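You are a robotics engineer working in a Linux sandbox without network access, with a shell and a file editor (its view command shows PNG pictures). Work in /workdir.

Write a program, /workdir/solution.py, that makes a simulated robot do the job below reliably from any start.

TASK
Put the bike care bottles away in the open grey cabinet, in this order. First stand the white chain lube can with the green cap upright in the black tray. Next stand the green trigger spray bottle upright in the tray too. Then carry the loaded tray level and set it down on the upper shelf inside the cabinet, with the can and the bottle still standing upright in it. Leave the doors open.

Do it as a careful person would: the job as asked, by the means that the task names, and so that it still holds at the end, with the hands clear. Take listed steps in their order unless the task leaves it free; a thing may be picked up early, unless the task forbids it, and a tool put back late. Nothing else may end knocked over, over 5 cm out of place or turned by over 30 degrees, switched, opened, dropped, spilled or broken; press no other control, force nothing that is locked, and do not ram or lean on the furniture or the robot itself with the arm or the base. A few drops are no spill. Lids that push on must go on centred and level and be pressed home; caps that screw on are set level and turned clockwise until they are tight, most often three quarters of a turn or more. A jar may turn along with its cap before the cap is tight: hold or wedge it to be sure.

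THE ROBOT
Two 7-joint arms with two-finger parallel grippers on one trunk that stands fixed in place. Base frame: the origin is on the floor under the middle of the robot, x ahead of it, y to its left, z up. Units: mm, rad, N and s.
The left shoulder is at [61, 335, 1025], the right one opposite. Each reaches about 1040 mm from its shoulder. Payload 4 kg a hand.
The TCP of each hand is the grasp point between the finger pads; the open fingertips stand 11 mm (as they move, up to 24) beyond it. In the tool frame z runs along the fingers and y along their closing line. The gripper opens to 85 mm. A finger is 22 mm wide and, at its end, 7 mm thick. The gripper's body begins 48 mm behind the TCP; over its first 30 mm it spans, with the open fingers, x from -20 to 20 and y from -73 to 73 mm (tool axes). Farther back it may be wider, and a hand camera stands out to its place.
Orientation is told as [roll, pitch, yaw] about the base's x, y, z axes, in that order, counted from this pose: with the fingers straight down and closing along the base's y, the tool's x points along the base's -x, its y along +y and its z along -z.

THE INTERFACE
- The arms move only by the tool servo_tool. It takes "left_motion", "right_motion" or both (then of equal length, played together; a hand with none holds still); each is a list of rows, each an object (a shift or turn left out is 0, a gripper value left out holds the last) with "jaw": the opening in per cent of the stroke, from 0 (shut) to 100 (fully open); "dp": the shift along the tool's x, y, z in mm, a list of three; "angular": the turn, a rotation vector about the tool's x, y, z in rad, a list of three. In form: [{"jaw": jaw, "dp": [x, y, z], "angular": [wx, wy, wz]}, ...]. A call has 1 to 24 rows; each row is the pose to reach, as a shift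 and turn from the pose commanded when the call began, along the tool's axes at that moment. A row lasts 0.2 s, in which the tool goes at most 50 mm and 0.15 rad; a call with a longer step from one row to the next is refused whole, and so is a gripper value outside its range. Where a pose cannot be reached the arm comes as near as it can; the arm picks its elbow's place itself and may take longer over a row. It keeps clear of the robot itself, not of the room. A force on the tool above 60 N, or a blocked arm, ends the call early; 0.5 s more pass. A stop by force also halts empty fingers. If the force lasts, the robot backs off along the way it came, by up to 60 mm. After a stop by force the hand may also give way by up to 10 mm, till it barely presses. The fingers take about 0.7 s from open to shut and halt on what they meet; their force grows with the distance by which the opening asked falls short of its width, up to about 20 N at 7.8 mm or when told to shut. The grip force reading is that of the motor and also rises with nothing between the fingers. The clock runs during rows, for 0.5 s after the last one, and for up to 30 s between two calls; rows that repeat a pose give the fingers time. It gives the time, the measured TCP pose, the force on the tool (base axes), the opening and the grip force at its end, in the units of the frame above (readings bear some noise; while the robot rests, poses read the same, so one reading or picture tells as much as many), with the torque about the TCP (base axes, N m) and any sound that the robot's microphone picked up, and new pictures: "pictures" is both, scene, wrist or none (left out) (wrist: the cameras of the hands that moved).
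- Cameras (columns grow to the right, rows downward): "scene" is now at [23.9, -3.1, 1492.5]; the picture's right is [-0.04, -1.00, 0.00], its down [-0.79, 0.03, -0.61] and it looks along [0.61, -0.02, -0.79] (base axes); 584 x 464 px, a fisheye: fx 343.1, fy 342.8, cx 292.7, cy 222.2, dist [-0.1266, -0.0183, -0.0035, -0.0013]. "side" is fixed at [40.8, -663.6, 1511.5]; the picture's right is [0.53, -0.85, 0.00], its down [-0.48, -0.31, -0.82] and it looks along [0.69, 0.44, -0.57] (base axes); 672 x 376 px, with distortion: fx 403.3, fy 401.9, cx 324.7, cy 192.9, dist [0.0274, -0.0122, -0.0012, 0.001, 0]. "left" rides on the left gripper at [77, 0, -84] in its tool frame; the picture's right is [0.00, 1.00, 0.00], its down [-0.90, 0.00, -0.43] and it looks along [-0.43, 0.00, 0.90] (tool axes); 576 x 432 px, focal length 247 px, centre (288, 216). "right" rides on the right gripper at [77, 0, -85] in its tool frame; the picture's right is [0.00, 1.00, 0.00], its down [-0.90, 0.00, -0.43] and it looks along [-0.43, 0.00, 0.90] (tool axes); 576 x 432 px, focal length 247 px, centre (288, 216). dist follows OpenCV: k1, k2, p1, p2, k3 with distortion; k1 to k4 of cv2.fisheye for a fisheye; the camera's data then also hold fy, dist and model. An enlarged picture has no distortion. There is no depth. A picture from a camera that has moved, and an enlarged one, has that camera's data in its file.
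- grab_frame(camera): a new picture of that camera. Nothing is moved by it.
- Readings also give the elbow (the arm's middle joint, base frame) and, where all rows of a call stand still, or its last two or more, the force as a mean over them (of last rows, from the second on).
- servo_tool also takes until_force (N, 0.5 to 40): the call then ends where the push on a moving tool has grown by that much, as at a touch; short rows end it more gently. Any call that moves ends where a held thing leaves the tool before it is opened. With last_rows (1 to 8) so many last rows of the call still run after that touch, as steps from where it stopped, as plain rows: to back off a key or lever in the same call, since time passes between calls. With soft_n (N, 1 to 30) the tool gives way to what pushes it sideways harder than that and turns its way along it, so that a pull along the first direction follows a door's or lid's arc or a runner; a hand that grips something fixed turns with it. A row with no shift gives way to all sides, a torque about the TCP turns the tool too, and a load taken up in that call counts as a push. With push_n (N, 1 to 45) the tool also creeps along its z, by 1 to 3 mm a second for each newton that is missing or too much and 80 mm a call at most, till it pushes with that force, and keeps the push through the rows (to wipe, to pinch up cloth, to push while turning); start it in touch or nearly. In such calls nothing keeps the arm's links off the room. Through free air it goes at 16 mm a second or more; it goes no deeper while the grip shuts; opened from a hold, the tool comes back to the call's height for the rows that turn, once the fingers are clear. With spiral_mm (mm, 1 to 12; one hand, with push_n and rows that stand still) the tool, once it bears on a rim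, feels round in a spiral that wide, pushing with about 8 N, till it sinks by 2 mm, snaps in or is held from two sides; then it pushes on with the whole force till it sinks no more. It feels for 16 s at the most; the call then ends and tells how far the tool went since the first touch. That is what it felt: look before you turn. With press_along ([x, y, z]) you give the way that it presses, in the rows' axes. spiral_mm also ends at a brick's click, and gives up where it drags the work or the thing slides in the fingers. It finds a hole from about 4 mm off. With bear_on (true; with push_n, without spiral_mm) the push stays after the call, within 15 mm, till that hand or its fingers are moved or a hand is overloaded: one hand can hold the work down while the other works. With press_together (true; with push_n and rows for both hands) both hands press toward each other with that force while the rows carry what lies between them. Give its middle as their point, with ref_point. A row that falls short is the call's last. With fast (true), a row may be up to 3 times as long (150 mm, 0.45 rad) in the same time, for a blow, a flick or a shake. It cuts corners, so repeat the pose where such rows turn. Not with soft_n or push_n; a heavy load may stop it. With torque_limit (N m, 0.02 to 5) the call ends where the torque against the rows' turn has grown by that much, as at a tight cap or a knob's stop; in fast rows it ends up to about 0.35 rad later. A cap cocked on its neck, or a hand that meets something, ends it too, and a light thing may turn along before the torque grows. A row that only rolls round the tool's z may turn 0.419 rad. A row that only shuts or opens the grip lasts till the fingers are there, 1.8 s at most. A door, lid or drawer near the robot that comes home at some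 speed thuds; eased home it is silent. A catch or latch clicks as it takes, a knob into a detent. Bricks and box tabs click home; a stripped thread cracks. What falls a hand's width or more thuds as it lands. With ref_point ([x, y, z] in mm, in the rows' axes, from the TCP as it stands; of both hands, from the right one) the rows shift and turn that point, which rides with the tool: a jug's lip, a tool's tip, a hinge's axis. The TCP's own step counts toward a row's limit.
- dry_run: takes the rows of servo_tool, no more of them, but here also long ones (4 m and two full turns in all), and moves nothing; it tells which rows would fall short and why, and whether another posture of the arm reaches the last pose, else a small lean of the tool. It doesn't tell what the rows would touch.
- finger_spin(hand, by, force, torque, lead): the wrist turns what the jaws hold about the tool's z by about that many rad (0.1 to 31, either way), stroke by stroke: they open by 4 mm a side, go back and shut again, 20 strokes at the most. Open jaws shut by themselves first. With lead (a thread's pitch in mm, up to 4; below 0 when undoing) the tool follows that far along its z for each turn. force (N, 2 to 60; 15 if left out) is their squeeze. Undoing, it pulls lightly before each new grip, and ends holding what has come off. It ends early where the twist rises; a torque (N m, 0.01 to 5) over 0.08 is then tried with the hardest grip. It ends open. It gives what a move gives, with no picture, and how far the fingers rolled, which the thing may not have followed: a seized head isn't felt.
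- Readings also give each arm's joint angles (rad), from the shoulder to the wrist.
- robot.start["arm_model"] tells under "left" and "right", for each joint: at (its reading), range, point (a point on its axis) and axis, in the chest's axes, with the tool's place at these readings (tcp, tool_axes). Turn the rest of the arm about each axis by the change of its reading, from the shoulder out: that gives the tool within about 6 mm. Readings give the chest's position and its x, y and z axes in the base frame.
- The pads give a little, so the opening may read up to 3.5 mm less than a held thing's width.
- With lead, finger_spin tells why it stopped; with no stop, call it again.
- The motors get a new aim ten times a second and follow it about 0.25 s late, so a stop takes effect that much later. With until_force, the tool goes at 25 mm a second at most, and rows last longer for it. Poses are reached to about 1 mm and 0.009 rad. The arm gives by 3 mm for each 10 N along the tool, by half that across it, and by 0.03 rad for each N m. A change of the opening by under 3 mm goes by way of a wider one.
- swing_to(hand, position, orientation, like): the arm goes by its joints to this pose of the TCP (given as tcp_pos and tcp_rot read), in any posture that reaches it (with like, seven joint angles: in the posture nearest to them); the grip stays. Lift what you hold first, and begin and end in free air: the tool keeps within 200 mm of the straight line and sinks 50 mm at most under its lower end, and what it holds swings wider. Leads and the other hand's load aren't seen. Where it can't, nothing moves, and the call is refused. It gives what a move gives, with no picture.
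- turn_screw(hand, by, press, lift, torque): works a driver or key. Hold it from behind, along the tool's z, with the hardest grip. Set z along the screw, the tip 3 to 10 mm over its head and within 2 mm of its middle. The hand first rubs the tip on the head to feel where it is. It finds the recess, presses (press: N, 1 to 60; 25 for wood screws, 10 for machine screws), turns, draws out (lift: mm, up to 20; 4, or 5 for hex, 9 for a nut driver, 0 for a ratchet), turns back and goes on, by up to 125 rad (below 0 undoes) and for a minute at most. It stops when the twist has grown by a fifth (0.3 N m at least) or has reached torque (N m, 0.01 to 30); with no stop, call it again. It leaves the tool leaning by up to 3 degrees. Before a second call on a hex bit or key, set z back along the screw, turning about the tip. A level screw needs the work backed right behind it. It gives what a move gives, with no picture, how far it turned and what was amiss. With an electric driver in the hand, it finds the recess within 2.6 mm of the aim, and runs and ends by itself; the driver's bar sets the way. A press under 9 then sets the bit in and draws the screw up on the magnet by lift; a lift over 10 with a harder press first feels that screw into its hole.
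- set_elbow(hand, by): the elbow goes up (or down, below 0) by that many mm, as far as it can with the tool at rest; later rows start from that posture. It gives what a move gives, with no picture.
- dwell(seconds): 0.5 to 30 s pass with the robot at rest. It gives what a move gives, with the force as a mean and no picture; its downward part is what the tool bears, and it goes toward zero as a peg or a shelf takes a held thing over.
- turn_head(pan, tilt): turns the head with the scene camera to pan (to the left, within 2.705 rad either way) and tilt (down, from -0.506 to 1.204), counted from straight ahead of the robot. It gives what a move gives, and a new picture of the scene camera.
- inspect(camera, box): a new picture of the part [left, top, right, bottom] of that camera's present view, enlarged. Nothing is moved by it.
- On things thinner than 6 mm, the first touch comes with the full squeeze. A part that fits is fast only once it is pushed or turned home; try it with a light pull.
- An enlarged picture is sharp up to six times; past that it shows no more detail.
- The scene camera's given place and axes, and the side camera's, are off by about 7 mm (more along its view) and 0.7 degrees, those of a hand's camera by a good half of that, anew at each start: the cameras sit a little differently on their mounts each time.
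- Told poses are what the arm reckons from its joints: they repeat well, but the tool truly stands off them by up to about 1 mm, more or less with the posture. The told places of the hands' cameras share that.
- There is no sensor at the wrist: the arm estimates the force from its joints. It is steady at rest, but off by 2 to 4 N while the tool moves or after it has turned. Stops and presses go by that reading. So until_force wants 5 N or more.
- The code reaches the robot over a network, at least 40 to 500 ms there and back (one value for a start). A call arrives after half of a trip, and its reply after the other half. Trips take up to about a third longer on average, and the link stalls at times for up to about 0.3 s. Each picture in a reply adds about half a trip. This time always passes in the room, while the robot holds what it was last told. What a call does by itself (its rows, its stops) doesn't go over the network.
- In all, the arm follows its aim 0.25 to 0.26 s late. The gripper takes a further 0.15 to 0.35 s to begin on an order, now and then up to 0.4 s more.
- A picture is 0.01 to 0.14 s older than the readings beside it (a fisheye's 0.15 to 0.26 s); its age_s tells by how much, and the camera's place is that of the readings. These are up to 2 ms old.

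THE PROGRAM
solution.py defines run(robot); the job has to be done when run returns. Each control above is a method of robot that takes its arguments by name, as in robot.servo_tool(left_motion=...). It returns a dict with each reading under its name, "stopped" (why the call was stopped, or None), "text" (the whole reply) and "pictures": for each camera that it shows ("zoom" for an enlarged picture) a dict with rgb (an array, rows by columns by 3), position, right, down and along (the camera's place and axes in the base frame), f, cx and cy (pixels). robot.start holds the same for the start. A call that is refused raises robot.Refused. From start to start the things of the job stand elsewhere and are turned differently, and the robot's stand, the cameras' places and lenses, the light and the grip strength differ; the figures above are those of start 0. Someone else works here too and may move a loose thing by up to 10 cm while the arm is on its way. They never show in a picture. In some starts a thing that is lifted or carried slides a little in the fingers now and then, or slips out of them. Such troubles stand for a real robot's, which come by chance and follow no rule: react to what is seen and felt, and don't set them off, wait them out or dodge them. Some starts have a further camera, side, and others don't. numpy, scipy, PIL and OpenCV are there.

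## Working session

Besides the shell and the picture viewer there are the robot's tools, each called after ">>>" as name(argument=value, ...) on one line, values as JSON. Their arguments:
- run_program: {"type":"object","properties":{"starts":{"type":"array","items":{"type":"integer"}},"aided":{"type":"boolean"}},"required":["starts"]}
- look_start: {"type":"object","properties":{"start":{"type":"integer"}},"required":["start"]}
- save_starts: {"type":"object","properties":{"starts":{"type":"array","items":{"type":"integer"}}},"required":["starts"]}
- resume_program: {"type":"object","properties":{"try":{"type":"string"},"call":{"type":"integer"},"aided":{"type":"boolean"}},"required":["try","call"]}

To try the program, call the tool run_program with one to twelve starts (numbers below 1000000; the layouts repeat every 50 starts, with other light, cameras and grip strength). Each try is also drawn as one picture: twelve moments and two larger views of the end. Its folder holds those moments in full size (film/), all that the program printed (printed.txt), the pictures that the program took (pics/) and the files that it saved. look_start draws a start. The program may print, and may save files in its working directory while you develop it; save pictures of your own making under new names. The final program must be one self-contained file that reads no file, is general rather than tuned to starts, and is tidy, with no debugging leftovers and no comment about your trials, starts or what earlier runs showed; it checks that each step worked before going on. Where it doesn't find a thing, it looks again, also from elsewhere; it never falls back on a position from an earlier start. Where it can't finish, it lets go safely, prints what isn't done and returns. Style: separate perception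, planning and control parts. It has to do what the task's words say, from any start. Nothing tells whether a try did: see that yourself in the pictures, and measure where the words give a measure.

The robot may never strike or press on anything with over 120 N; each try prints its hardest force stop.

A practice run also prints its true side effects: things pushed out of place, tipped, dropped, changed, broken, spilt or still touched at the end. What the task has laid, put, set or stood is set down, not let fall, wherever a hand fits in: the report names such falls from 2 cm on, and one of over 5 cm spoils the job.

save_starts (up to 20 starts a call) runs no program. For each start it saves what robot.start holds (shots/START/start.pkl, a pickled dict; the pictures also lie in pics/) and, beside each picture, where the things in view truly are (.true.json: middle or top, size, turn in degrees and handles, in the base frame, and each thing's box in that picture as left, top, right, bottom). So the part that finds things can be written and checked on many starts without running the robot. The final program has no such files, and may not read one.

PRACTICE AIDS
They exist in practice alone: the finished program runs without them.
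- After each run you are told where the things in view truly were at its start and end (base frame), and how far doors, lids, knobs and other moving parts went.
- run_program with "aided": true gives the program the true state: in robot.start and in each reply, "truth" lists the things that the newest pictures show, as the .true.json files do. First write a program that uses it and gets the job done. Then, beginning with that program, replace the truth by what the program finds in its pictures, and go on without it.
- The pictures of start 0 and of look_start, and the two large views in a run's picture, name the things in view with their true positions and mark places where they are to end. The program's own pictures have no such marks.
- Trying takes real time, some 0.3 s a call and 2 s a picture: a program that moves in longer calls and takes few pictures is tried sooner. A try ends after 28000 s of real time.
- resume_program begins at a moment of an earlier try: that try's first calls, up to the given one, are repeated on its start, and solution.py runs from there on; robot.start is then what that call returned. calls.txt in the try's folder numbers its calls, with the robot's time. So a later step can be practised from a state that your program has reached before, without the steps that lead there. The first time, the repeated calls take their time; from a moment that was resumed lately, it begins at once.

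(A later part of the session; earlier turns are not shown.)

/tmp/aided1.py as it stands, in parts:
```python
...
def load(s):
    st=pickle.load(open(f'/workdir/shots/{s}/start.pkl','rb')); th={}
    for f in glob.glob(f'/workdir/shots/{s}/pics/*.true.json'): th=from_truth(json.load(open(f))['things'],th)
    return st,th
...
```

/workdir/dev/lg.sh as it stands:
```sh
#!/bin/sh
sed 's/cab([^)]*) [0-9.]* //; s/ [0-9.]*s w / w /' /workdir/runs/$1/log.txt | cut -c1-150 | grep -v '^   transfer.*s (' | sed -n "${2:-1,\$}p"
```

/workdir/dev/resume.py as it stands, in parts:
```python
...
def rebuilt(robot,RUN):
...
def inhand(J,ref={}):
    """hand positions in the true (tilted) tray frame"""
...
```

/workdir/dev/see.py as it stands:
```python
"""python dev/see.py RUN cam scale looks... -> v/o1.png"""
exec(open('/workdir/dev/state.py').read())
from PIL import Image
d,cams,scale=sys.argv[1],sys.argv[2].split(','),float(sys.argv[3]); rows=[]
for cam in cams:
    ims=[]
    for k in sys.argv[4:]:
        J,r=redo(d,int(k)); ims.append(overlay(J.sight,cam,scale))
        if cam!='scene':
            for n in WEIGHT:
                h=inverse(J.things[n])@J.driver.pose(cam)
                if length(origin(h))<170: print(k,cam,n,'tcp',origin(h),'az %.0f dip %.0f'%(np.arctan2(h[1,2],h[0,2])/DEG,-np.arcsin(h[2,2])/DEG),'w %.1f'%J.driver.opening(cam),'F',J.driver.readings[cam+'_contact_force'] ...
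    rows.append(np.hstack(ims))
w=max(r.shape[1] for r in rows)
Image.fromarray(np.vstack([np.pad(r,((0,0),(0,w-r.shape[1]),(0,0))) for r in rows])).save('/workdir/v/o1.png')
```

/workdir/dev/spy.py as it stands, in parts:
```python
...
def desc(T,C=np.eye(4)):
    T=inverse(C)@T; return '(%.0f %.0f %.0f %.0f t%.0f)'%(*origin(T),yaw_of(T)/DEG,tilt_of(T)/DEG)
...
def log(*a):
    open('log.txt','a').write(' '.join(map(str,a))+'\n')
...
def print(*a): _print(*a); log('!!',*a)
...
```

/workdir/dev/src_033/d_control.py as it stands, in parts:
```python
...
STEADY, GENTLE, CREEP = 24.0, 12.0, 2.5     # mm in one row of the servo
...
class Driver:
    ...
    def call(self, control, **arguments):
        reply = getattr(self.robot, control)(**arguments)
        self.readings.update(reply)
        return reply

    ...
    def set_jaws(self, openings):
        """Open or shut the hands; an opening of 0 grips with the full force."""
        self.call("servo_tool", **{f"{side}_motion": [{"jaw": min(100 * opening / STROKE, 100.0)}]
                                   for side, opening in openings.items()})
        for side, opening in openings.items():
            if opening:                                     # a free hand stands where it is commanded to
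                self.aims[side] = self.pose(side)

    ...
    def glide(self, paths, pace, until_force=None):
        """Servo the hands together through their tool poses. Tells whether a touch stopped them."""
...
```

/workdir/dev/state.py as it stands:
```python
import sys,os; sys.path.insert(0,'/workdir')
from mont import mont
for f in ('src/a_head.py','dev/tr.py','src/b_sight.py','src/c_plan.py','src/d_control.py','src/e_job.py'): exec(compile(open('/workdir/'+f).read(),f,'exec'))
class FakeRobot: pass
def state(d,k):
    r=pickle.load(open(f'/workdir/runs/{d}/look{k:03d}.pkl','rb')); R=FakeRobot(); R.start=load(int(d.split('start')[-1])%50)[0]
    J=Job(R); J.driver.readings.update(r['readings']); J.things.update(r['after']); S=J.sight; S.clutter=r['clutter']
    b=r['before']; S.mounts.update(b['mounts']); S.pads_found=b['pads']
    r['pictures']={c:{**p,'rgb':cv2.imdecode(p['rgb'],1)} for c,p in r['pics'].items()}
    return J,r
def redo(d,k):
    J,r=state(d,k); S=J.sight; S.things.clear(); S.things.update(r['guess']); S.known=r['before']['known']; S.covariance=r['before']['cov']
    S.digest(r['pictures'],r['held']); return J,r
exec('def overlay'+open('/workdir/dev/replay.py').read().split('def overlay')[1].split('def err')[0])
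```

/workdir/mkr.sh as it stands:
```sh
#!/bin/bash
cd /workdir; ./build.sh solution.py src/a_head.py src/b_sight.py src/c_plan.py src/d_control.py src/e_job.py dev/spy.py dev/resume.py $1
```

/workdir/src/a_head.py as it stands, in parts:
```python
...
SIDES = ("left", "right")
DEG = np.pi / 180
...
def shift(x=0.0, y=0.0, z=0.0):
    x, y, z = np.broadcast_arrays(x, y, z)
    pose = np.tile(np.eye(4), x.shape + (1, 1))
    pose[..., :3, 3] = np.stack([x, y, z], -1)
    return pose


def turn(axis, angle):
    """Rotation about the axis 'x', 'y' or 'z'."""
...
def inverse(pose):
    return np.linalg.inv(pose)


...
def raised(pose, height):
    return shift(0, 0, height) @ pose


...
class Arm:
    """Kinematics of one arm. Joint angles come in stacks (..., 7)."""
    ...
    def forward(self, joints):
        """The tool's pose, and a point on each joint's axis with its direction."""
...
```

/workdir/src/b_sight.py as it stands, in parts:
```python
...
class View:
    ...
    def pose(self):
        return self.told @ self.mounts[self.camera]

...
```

```bash
cd /workdir; grep -A1 "swing off" runs/037_start115/log.txt runs/037_start165/log.txt -h | grep "swing off" | cut -c1-200; dev/lg.sh 037_start115 | grep -E "^ *(4[6-9]|5[0-3]|13[3-9]|14[0-9]) |slid.*look 14" | cut -c1-140; OMP_NUM_THREADS=1 python dev/see.py 037_start115 scene,right,left 0.65 47 48 50
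```

```text
   swing off 0.39 left from [-0.35, 1.06, -1.27, 1.52, -0.11, 1.07, 1.62] like [-0.73, 1.28, -1.65, 1.66, -0.18, 0.88, 1.42] got [-0.74, 1.14, -1.49, 1.66, -0.42, 0.94, 1.62] t: 17.1 | left_tcp_pos: [
   swing off 0.67 right from [-0.36, -0.05, 0.07, 1.36, 0.0, 1.83, -2.71] like [-0.38, -0.63, 0.39, 1.42, 0.8, 1.44, 0.61] got [-0.81, -0.53, 0.41, 1.42, 0.42, 1.24, 0.89] t: 30.1 | left_tcp_pos: [455
   swing off 1.66 right from [-0.46, -0.71, 0.63, 1.44, 0.14, 1.08, 0.52] like [-0.18, -0.93, 0.66, 1.52, -0.07, 0.94, 0.02] got [-0.87, -0.44, 1.04, 1.53, -1.12, 1.45, 0.76] t: 42.1 | left_tcp_pos: [
   swing off 0.84 right from [-0.76, -0.47, 0.87, 1.74, -0.26, 1.27, 0.3] like [-0.57, -0.75, 0.43, 1.87, -0.72, 0.48, 0.27] got [-1.01, -0.62, 0.42, 1.87, -1.22, 0.82, 0.64] t: 178.8 | left_tcp_pos: 
   swing off 1.27 right from [-0.52, -0.28, 0.72, 1.29, 0.12, 0.94, -0.01] like [-0.17, -0.91, 0.59, 1.41, 0.42, 1.03, -0.08] got [-0.63, -0.62, 0.91, 1.42, -0.46, 1.04, 0.58] t: 191.7 | left_tcp_pos:
   swing off 0.70 right from [-0.11, -0.22, 0.31, 1.75, -1.64, -0.33, 1.18] like [-0.38, -0.61, 0.62, 1.75, -1.08, 0.26, 0.87] got [-0.79, -0.47, 0.56, 1.75, -1.48, 0.57, 1.08] t: 517.1 | left_tcp_pos
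   swing off 0.39 left from [-0.34, 1.04, -1.27, 1.5, -0.12, 1.11, 1.61] like [-0.73, 1.28, -1.65, 1.66, -0.18, 0.88, 1.42] got [-0.74, 1.15, -1.49, 1.66, -0.42, 0.93, 1.63] t: 18.4 | left_tcp_pos: [4
   swing off 1.66 right from [-0.49, -0.36, 0.24, 1.55, -0.09, 1.15, -0.05] like [-0.18, -0.93, 0.66, 1.52, -0.07, 0.94, 0.02] got [-0.87, -0.44, 1.04, 1.52, -1.12, 1.46, 0.76] t: 168.7 | left_tcp_pos
   swing off 0.85 right from [-0.76, -0.48, 0.87, 1.74, -0.26, 1.26, 0.3] like [-0.57, -0.75, 0.43, 1.87, -0.72, 0.48, 0.26] got [-1.01, -0.62, 0.42, 1.87, -1.22, 0.82, 0.64] t: 234.8 | left_tcp_pos: 
   swing off 0.42 right from [-0.9, -0.8, 0.86, 1.19, -0.84, 1.54, 0.14] like [-0.67, -1.09, 0.67, 1.2, -0.6, 1.49, 0.0] got [-0.8, -0.98, 0.89, 1.2, -0.85, 1.63, 0.16] t: 241.0 | left_tcp_pos: [455.3
   swing off 1.20 right from [-0.8, -0.98, 0.89, 1.2, -0.85, 1.63, 0.16] like [-0.45, -1.37, 0.49, 1.21, -0.36, 1.43, -0.13] got [-0.77, -1.07, 1.17, 1.23, -1.04, 1.81, 0.3] t: 242.5 | left_tcp_pos: [
   swing off 0.95 right from [-0.77, -1.07, 1.17, 1.23, -1.04, 1.81, 0.3] like [-0.7, -0.97, 0.76, 1.45, -0.26, 1.46, 0.36] got [-1.05, -0.64, 1.13, 1.45, -0.74, 1.74, 0.84] t: 245.5 | left_tcp_pos: [
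   swing off 0.44 right from [-0.31, -0.7, 1.26, 1.09, -0.9, 1.62, 0.57] like [0.03, -0.86, 1.14, 1.25, -0.98, 1.34, 0.58] got [-0.05, -0.7, 1.37, 1.25, -1.24, 1.54, 0.67] t: 252.4 | left_tcp_pos: [45
 46 t305 w 85 26 tra(165 122 900 1 t0) 0.95 can(215 120 904 -15 t0) 0.88 bot(130 119 904 179 t0) 0.82
 47 t308 w 85 26 tra(165 122 900 1 t0) 0.90 can(216 119 904 -15 t0) 0.79 bot(130 119 904 179 t0) 0.79
 48 t312 w 85 8 tra*(162 121 909 -2 t7) 0.90 can*(213 116 913 -17 t7) 0.83 bot*(127 119 913 178 t6) 0.84
 49 t312 w 85 8 tra*(162 122 909 -2 t7) 0.90 can*(213 116 913 -17 t6) 0.83 bot*(126 120 913 178 t6) 0.83
 50 t316 w 85 6 tra*(160 119 899 -2 t1) 0.93 can*(212 115 904 -17 t0) 0.77 bot*(125 117 904 177 t0) 0.83
 51 t318 w 85 26 tra(162 118 900 -2 t0) 0.90 can(214 113 904 -17 t0) 0.77 bot(127 117 904 176 t0) 0.83
 52 t320 w 85 26 tra(162 118 900 -2 t0) 0.89 can(214 114 904 -17 t0) 0.78 bot(127 117 904 176 t0) 0.83
 53 t324 w 85 8 tra*(162 117 910 -2 t7) 0.90 can*(214 112 913 -17 t7) 0.84 bot*(128 115 914 177 t7) 0.84
133 t612 w 85 26 tra(157 82 900 -8 t0) 0.83 can(211 66 904 -19 t0) 0.86 bot(128 85 904 173 t0) 0.80
134 t614 w 85 26 tra(157 82 900 -8 t0) 0.85 can(211 66 904 -19 t0) 0.86 bot(128 85 904 173 t0) 0.80
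135 t618 w 85 8 tra*(157 80 910 -7 t5) 0.90 can*(211 66 913 -18 t5) 0.87 bot*(129 82 914 175 t5) 0.79
136 t618 w 85 8 tra*(157 80 910 -7 t5) 0.90 can*(211 66 913 -18 t5) 0.88 bot*(129 82 914 175 t5) 0.79
137 t623 w 85 6 tra*(157 79 901 -7 t0) 0.84 can*(212 65 905 -18 t0) 0.85 bot*(129 81 905 175 t0) 0.78
138 t626 w 85 26 tra(157 79 900 -7 t0) 0.85 can(213 64 904 -18 t0) 0.85 bot(129 81 904 175 t0) 0.78
139 t628 w 85 26 tra(157 80 900 -7 t0) 0.83 can(213 64 904 -18 t0) 0.85 bot(129 81 904 175 t0) 0.76
140 t632 w 85 6 tra*(155 76 918 -8 t1) 0.80 can*(211 61 922 -18 t1) 0.87 bot*(127 79 922 174 t1) 0.80
141 t636 w 85 6 tra*(-83 166 923 -1 t1) 0.63 can*(-26 160 927 -10 t1) 0.92 bot*(-111 165 927 -178 t1) 0.75
142 t641 w 85 6 tra*(-111 175 726 -3 t0) 0.23 can*(-48 169 729 -11 t0) 0.90 bot*(-134 174 730 -178 t0) 0.67
143 t646 w 85 6 tra*(-56 91 546 1 t0) 0.29 can*(7 90 550 -7 t1) 0.87 bot*(-79 89 550 -174 t0) 0.68
144 t658 w 85 26 tra(136 61 482 -0 t0) 0.31 can(196 61 486 -8 t0) 0.53 bot(110 65 486 -169 t0) 0.62
145 t661 w 85 26 tra(139 66 482 2 t0) 0.46 can(196 61 486 -8 t0) 0.39 bot(110 65 486 -168 t0) 0.68
47 right can tcp [-79.44  63.66  29.14] az -6 dip 55 w 25.9 F [0.3, 1.9, 0.9] 0.0
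47 right bottle tcp [-24.96 -82.71  29.1 ] az 160 dip 55 w 25.9 F [0.3, 1.9, 0.9] 0.0
47 right tray tcp [-7.73 79.49 32.88] az -22 dip 55 w 25.9 F [0.3, 1.9, 0.9] 0.0
48 right can tcp [-81.12  68.93  29.71] az -11 dip 53 w 8.4 F [1.2, 2.3, -9.5] 28.6
48 right bottle tcp [-25.67 -87.42  29.94] az 154 dip 53 w 8.4 F [1.2, 2.3, -9.5] 28.6
48 right tray tcp [-8.02 84.32 33.68] az -27 dip 53 w 8.4 F [1.2, 2.3, -9.5] 28.6
50 right can tcp [-81.11  66.79  30.16] az -4 dip 55 w 5.6 F [-1.2, -1.1, -4.3] 27.3
50 right bottle tcp [-24.71 -86.33  30.46] az 162 dip 55 w 5.6 F [-1.2, -1.1, -4.3] 27.3
50 right tray tcp [-8.81 83.68 34.22] az -19 dip 55 w 5.6 F [-1.2, -1.1, -4.3] 27.3
```

View /workdir/v/o1.png

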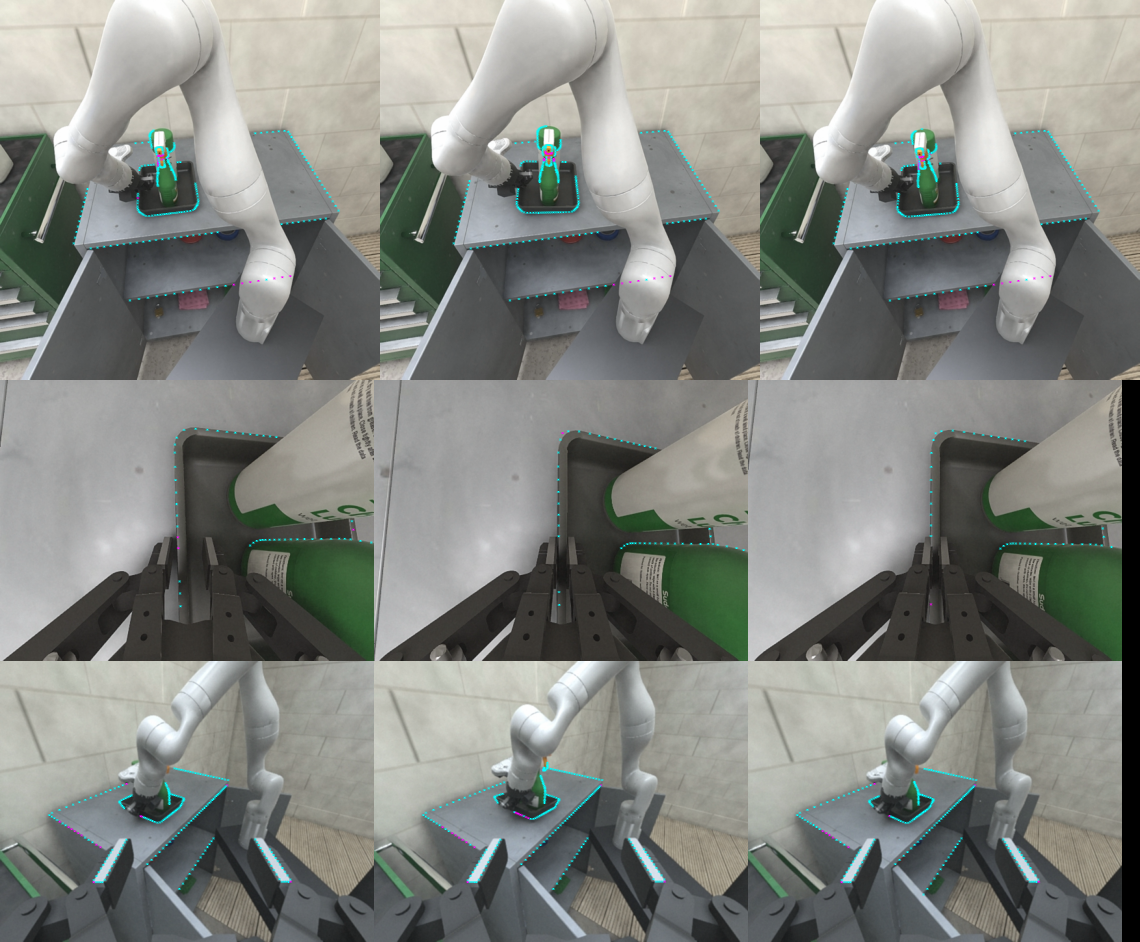

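```bash
cd /workdir; awk '$2>306 && $2<314' runs/037_start115/calls.txt; cat > dev/r5.py <<'E'
def run(robot):
    J=rebuilt(robot,'037_start115'); D=J.driver; D.call('grab_frame',camera='left'); inhand(J)
    def rep(tag):
        h=inhand(J); r=D.readings; log(tag,desc(h[2],J.things['cabinet'])[:-4],'pr',h[1].round(1),h[0][1].round(0),'w %.1f'%r['right_grip_width'],r['right_finger_force'],r['right_contact_force'],r['right_torque'])
    rep('start'); D.set_jaws({'right':0}); rep('shut')
    T=J.things['tray']; pivot=T@shift(0,77,20)
    D.glide({'right':[raised(D.pose('right'),10)]},GENTLE); rep('up'); pivot=raised(pivot,10)
    for i in range(8):
        D.glide({'right':[pivot@turn('x',-3*DEG)@inverse(pivot)@D.pose('right')]},CREEP); rep('roll %d'%(3*i+3))
        if inhand(J)[1][1]>0.5: break
    for i in range(3):
        D.glide({'right':[raised(D.pose('right'),15)]},STEADY); rep('up')
    for i in range(2):
        D.glide({'right':[raised(D.pose('right'),60),D.pose('right')]},STEADY); rep('bob')
    D.call('dwell',seconds=10); rep('dwell')
E
./mkr.sh dev/r5.py
```

```text
231 307.8 s servo_tool
232 307.9 s inspect
233 308.1 s grab_frame
234 308.2 s grab_frame
235 310.1 s servo_tool
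236 311.5 s servo_tool
237 311.6 s inspect
238 311.8 s grab_frame
239 312.0 s grab_frame
240 312.4 s inspect
241 312.6 s grab_frame
242 312.8 s grab_frame
```

>>> resume_program(try="037_start115", call=234, aided=true)

```text
start 115: the program crashed; ended at 334 s after 16 calls; force stops 0; side effects: lubricant can tipped; cleaner tipped; picture: runs/038_start115/film.png
truly, at the start (base frame, mm): chain lube can middle [613.0, -363.0, 981.0], turned -102.0 degrees; gear tray top [448.0, -448.0, 903.0], turned 123.0 degrees; bike cleaner bottle middle [222.0, -798.0, 1012.0], turned -70.0 degrees; gear tray middle [448.0, -448.0, 917.0], turned 123.0 degrees; top garage cabinet shelf top [429.0, -599.0, 482.0], turned -135.0 degrees; lid middle [613.0, -363.0, 1053.0], turned -102.0 degrees; bike cleaner bottle trigger middle [211.0, -769.0, 1080.0], turned to -0.0 degrees (shut 0.0, open 20.0)
truly, at the end (base frame, mm): chain lube can middle [411.0, -561.0, 954.0], turned -23.0 degrees; gear tray top [486.0, -434.0, 903.0], turned 42.0 degrees; bike cleaner bottle middle [298.0, -565.0, 922.0], turned -11.0 degrees; gear tray middle [486.0, -434.0, 917.0], turned 42.0 degrees; top garage cabinet shelf top [429.0, -599.0, 482.0], turned -135.0 degrees; lid middle [359.0, -608.0, 937.0], turned -23.0 degrees; bike cleaner bottle trigger middle [255.0, -626.0, 916.0], turned to -0.0 degrees (shut 0.0, open 20.0)
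truly, parts that move: bike cleaner bottle trigger turns from 0 (shut) to 20 (open) degrees: -0 at the start, -0 to -0 on the way, -0 at the end
Traceback (most recent call last):
  File "solution.py", line 2007, in run
    D.glide({'right':[raised(D.pose('right'),60),D.pose('right')]},STEADY); rep('bob')
    ~~~~~~~^^^^^^^^^^^^^^^^^^^^^^^^^^^^^^^^^^^^^^^^^^^^^^^^^^^^^^^^^^^^^^^
  File "solution.py", line 1480, in glide
    raise Setback(f"a move ended early ({stopped})")
<run_path>.Setback: a move ended early (stopped in row 6 (right hand): the held thing left the tool; the commanded pose is now the measured one)
```

```bash
cd /workdir; cat runs/038_start115/log.txt | cut -c1-200
```

```text
start (165 121 900 -0 pr [0. 0.] [-10.  80.  34.] w 25.9 0.0 [2.2, 1.0, 0.7] [-0.31, 0.36, -0.38]
shut (162 118 900 -2 pr [0.6 0.1] [-10.  83.  34.] w 5.2 26.7 [2.4, 1.6, 0.5] [0.15, -0.24, -0.28]
up (160 119 905 -2 pr [ 0.4 -3.6] [-8. 85. 34.] w 7.3 28.4 [1.2, 0.0, -9.8] [0.36, -0.36, -0.44]
roll 3 (161 119 905 -2 pr [ 0.1 -3.3] [-9. 86. 34.] w 8.4 29.2 [1.4, 1.5, -8.5] [0.25, -0.41, -0.31]
roll 6 (161 118 905 -2 pr [ 0.1 -2.8] [-9. 86. 34.] w 9.4 28.7 [1.3, 0.4, -7.6] [0.39, -0.19, -0.37]
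roll 9 (162 119 905 -2 pr [-0.2 -3.1] [-9. 87. 34.] w 10.8 29.2 [1.6, -0.5, -8.1] [0.33, -0.26, -0.37]
roll 12 (162 119 905 -2 pr [-0.2 -3.1] [-9. 87. 33.] w 11.5 28.6 [2.1, -0.4, -8.8] [0.33, -0.47, -0.36]
roll 15 (162 118 905 -2 pr [-0.2 -2.5] [-10.  88.  34.] w 12.9 28.7 [2.7, 0.5, -9.2] [0.45, -0.24, -0.36]
roll 18 (161 118 905 -2 pr [-0.5 -2.2] [-9. 89. 33.] w 13.6 28.8 [2.2, -0.6, -9.5] [0.45, -0.5, -0.44]
roll 21 (163 118 905 -2 pr [-0.5 -2.2] [-10.  90.  33.] w 14.7 29.2 [2.6, -0.5, -10.0] [0.24, -0.22, -0.35]
roll 24 (162 117 904 -2 pr [-0.8 -1.9] [-10.  91.  34.] w 15.7 28.7 [2.2, -0.2, -9.9] [0.27, -0.61, -0.34]
up (162 121 912 -2 pr [-0.6 -7.7] [-9. 92. 32.] w 17.5 28.9 [1.9, 1.3, -9.5] [0.16, -0.43, -0.58]
up (162 123 920 -2  pr [ -0.4 -12.3] [-9. 94. 33.] w 18.9 28.8 [1.8, 1.1, -7.6] [0.26, -0.14, -0.68]
up (161 130 927 -2  pr [  0.7 -34.6] [-10.  97.   5.] w 19.6 29.4 [1.5, 0.9, -5.4] [0.3, -0.31, -0.87]
   stopped servo_tool stopped in row 6 (right hand): the held thing left the tool; the commanded pose is now the measured one
```

```bash
cd /workdir; cat > /tmp/sw.py <<'E'
exec(open('/workdir/dev/state.py').read())
import glob
F=[]
for d in sorted(glob.glob('runs/03[1-7]_*')):
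    fs=[]
    for f in sorted(glob.glob(d+'/look*.pkl'))[5:40]:
        r=pickle.load(open(f,'rb'))
        if r['held']==['can']: fs.append(max(r['readings'][s+'_finger_force'] for s in SIDES)); break
    F+=fs
print(np.sort(np.round(F)).astype(int))
A=np.vstack([np.loadtxt(f,ndmin=2) for f in glob.glob('runs/0[23]*/swings.txt')]); print(len(A),np.percentile(A[:,0],[50,80,90,95,98]).round(2))
arm=Arm(load(0)[0],'left'); like,got=A[:,8:15],A[:,15:22]
E1,E2=(arm.forward(q)[1][:,3]-arm.shoulder for q in(like,got)); W=arm.forward(like)[1][:,5]-arm.shoulder
np.save('/tmp/sw.npy',A); seen=set()
for i in np.argsort(-A[:,0])[:70]:
    key=tuple(like[i].round(1))
    if key in seen or A[i,0]<0.25: continue
    seen.add(key); print('%.2f'%A[i,0],like[i].round(2).tolist(),'elb',E1[i].round().astype(int),'->',(E2[i]-E1[i]).round().astype(int),'wr',W[i].round().astype(int))
ok=A[:,0]<0.1
print('ok elbow ranges',np.percentile(E1[ok],[0,1,5,50,95,99,100],axis=0).round().T)
E
OMP_NUM_THREADS=1 python /tmp/sw.py
```

```text
[20 21 22 22 23 23 23 24 24 24 25 25 26 26 28 28 29 30 30 31 31 32 32 36 37 37 38 38 38 39 39 40 41 42 42 42 43 45]
1598 [0.03 0.07 0.09 0.12 0.14]
2.61 [0.45, -0.67, 0.18, 1.23, -0.6, 0.72, 2.73] elb [-232  119  330] -> [ 177 -267   60] wr [-64  91 595]
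1.67 [-0.18, -0.94, 0.66, 1.52, -0.07, 0.94, 0.02] elb [-332  -54  253] -> [212 -74 130] wr [-231  153  466]
1.27 [-0.17, -0.91, 0.59, 1.41, 0.42, 1.03, -0.08] elb [-325  -49  262] -> [126 -87  83] wr [-233  137  498]
1.20 [-0.45, -1.37, 0.49, 1.21, -0.36, 1.43, -0.13] elb [-374 -173   86] -> [105 -75 122] wr [-482  -78  365]
0.98 [1.35, -0.72, 0.99, 1.27, -0.57, 0.72, 2.65] elb [-52 270 318] -> [ -17 -115   67] wr [204 259 501]
0.95 [-0.7, -0.97, 0.76, 1.45, -0.26, 1.46, 0.36] elb [-268 -217  241] -> [137   7  99] wr [-329    7  453]
0.85 [-0.57, -0.75, 0.43, 1.87, -0.72, 0.48, 0.26] elb [-243 -148  310] -> [108 -54  34] wr [-85  96 429]
0.84 [-0.57, -0.75, 0.43, 1.87, -0.72, 0.48, 0.27] elb [-242 -148  311] -> [108 -54  33] wr [-84  96 430]
0.79 [-0.91, 0.79, -1.1, 1.66, -0.16, 0.96, 0.69] elb [174 238 300] -> [  39 -140   49] wr [443 126 184]
0.75 [-1.22, 0.55, -1.38, 1.26, -0.45, 0.41, 0.03] elb [ 64 204 363] -> [ -1 -59  27] wr [373 187 420]
0.70 [-0.38, -0.61, 0.62, 1.75, -1.08, 0.26, 0.87] elb [-223  -83  347] -> [ 86 -45  30] wr [-64 169 447]
0.67 [-0.38, -0.63, 0.39, 1.42, 0.8, 1.44, 0.61] elb [-231  -86  341] -> [ 81 -63  23] wr [-80  94 550]
0.65 [-1.24, 0.75, -1.27, 1.13, -0.6, 0.38, 0.75] elb [ 83 271 311] -> [  7 -42  30] wr [390 322 357]
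0.62 [-0.49, 0.4, -0.66, 1.06, -0.46, 0.36, 0.11] elb [137  81 390] -> [ -3 -34   7] wr [444  46 449]
0.44 [0.03, -0.86, 1.14, 1.25, -0.98, 1.34, 0.58] elb [-313   20  280] -> [ 47 -23  45] wr [-293  288  444]
0.42 [-0.67, -1.09, 0.67, 1.2, -0.6, 1.49, 0.0] elb [-294 -225  199] -> [ 48 -19  39] wr [-399  -81  458]
0.39 [-0.73, 1.28, -1.65, 1.66, -0.18, 0.88, 1.42] elb [291 277 127] -> [-17 -13  54] wr [472  21 150]
0.28 [0.92, 0.37, 0.67, 1.98, 1.41, 0.03, -1.89] elb [ 100 -122  390] -> [ 0 -2 -1] wr [ 340 -152  189]
0.26 [-0.62, 1.02, -1.67, 1.36, -0.92, -0.43, 1.25] elb [280 217 227] -> [-18 -11  30] wr [489  -8 293]
ok elbow ranges [[-334. -236.  -76.  121.  284.  337.  394.]
 [-402. -252. -161.   62.  274.  348.  404.]
 [ -94.  130.  249.  372.  415.  419.  420.]]
```

```bash
cd /workdir && ls && wc -l src/* && cat mk.sh
```

```text
build.sh
dev
mk.sh
mkr.sh
mont.py
pics
runs
shots
solution.py
src
start0
summ.py
v
   352 src/a_head.py
   467 src/b_sight.py
   576 src/c_plan.py
   108 src/d_control.py
   377 src/e_job.py
  1880 total
#!/bin/bash
# mk.sh [final]
cd /workdir; P="src/a_head.py src/b_sight.py src/c_plan.py src/d_control.py src/e_job.py"
if [ "$1" = final ]; then ./build.sh solution.py $P; else ./build.sh solution.py $P dev/spy.py; fi
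python -c "import ast;ast.parse(open('solution.py').read())" && python -m pyflakes solution.py 2>/dev/null | head
```

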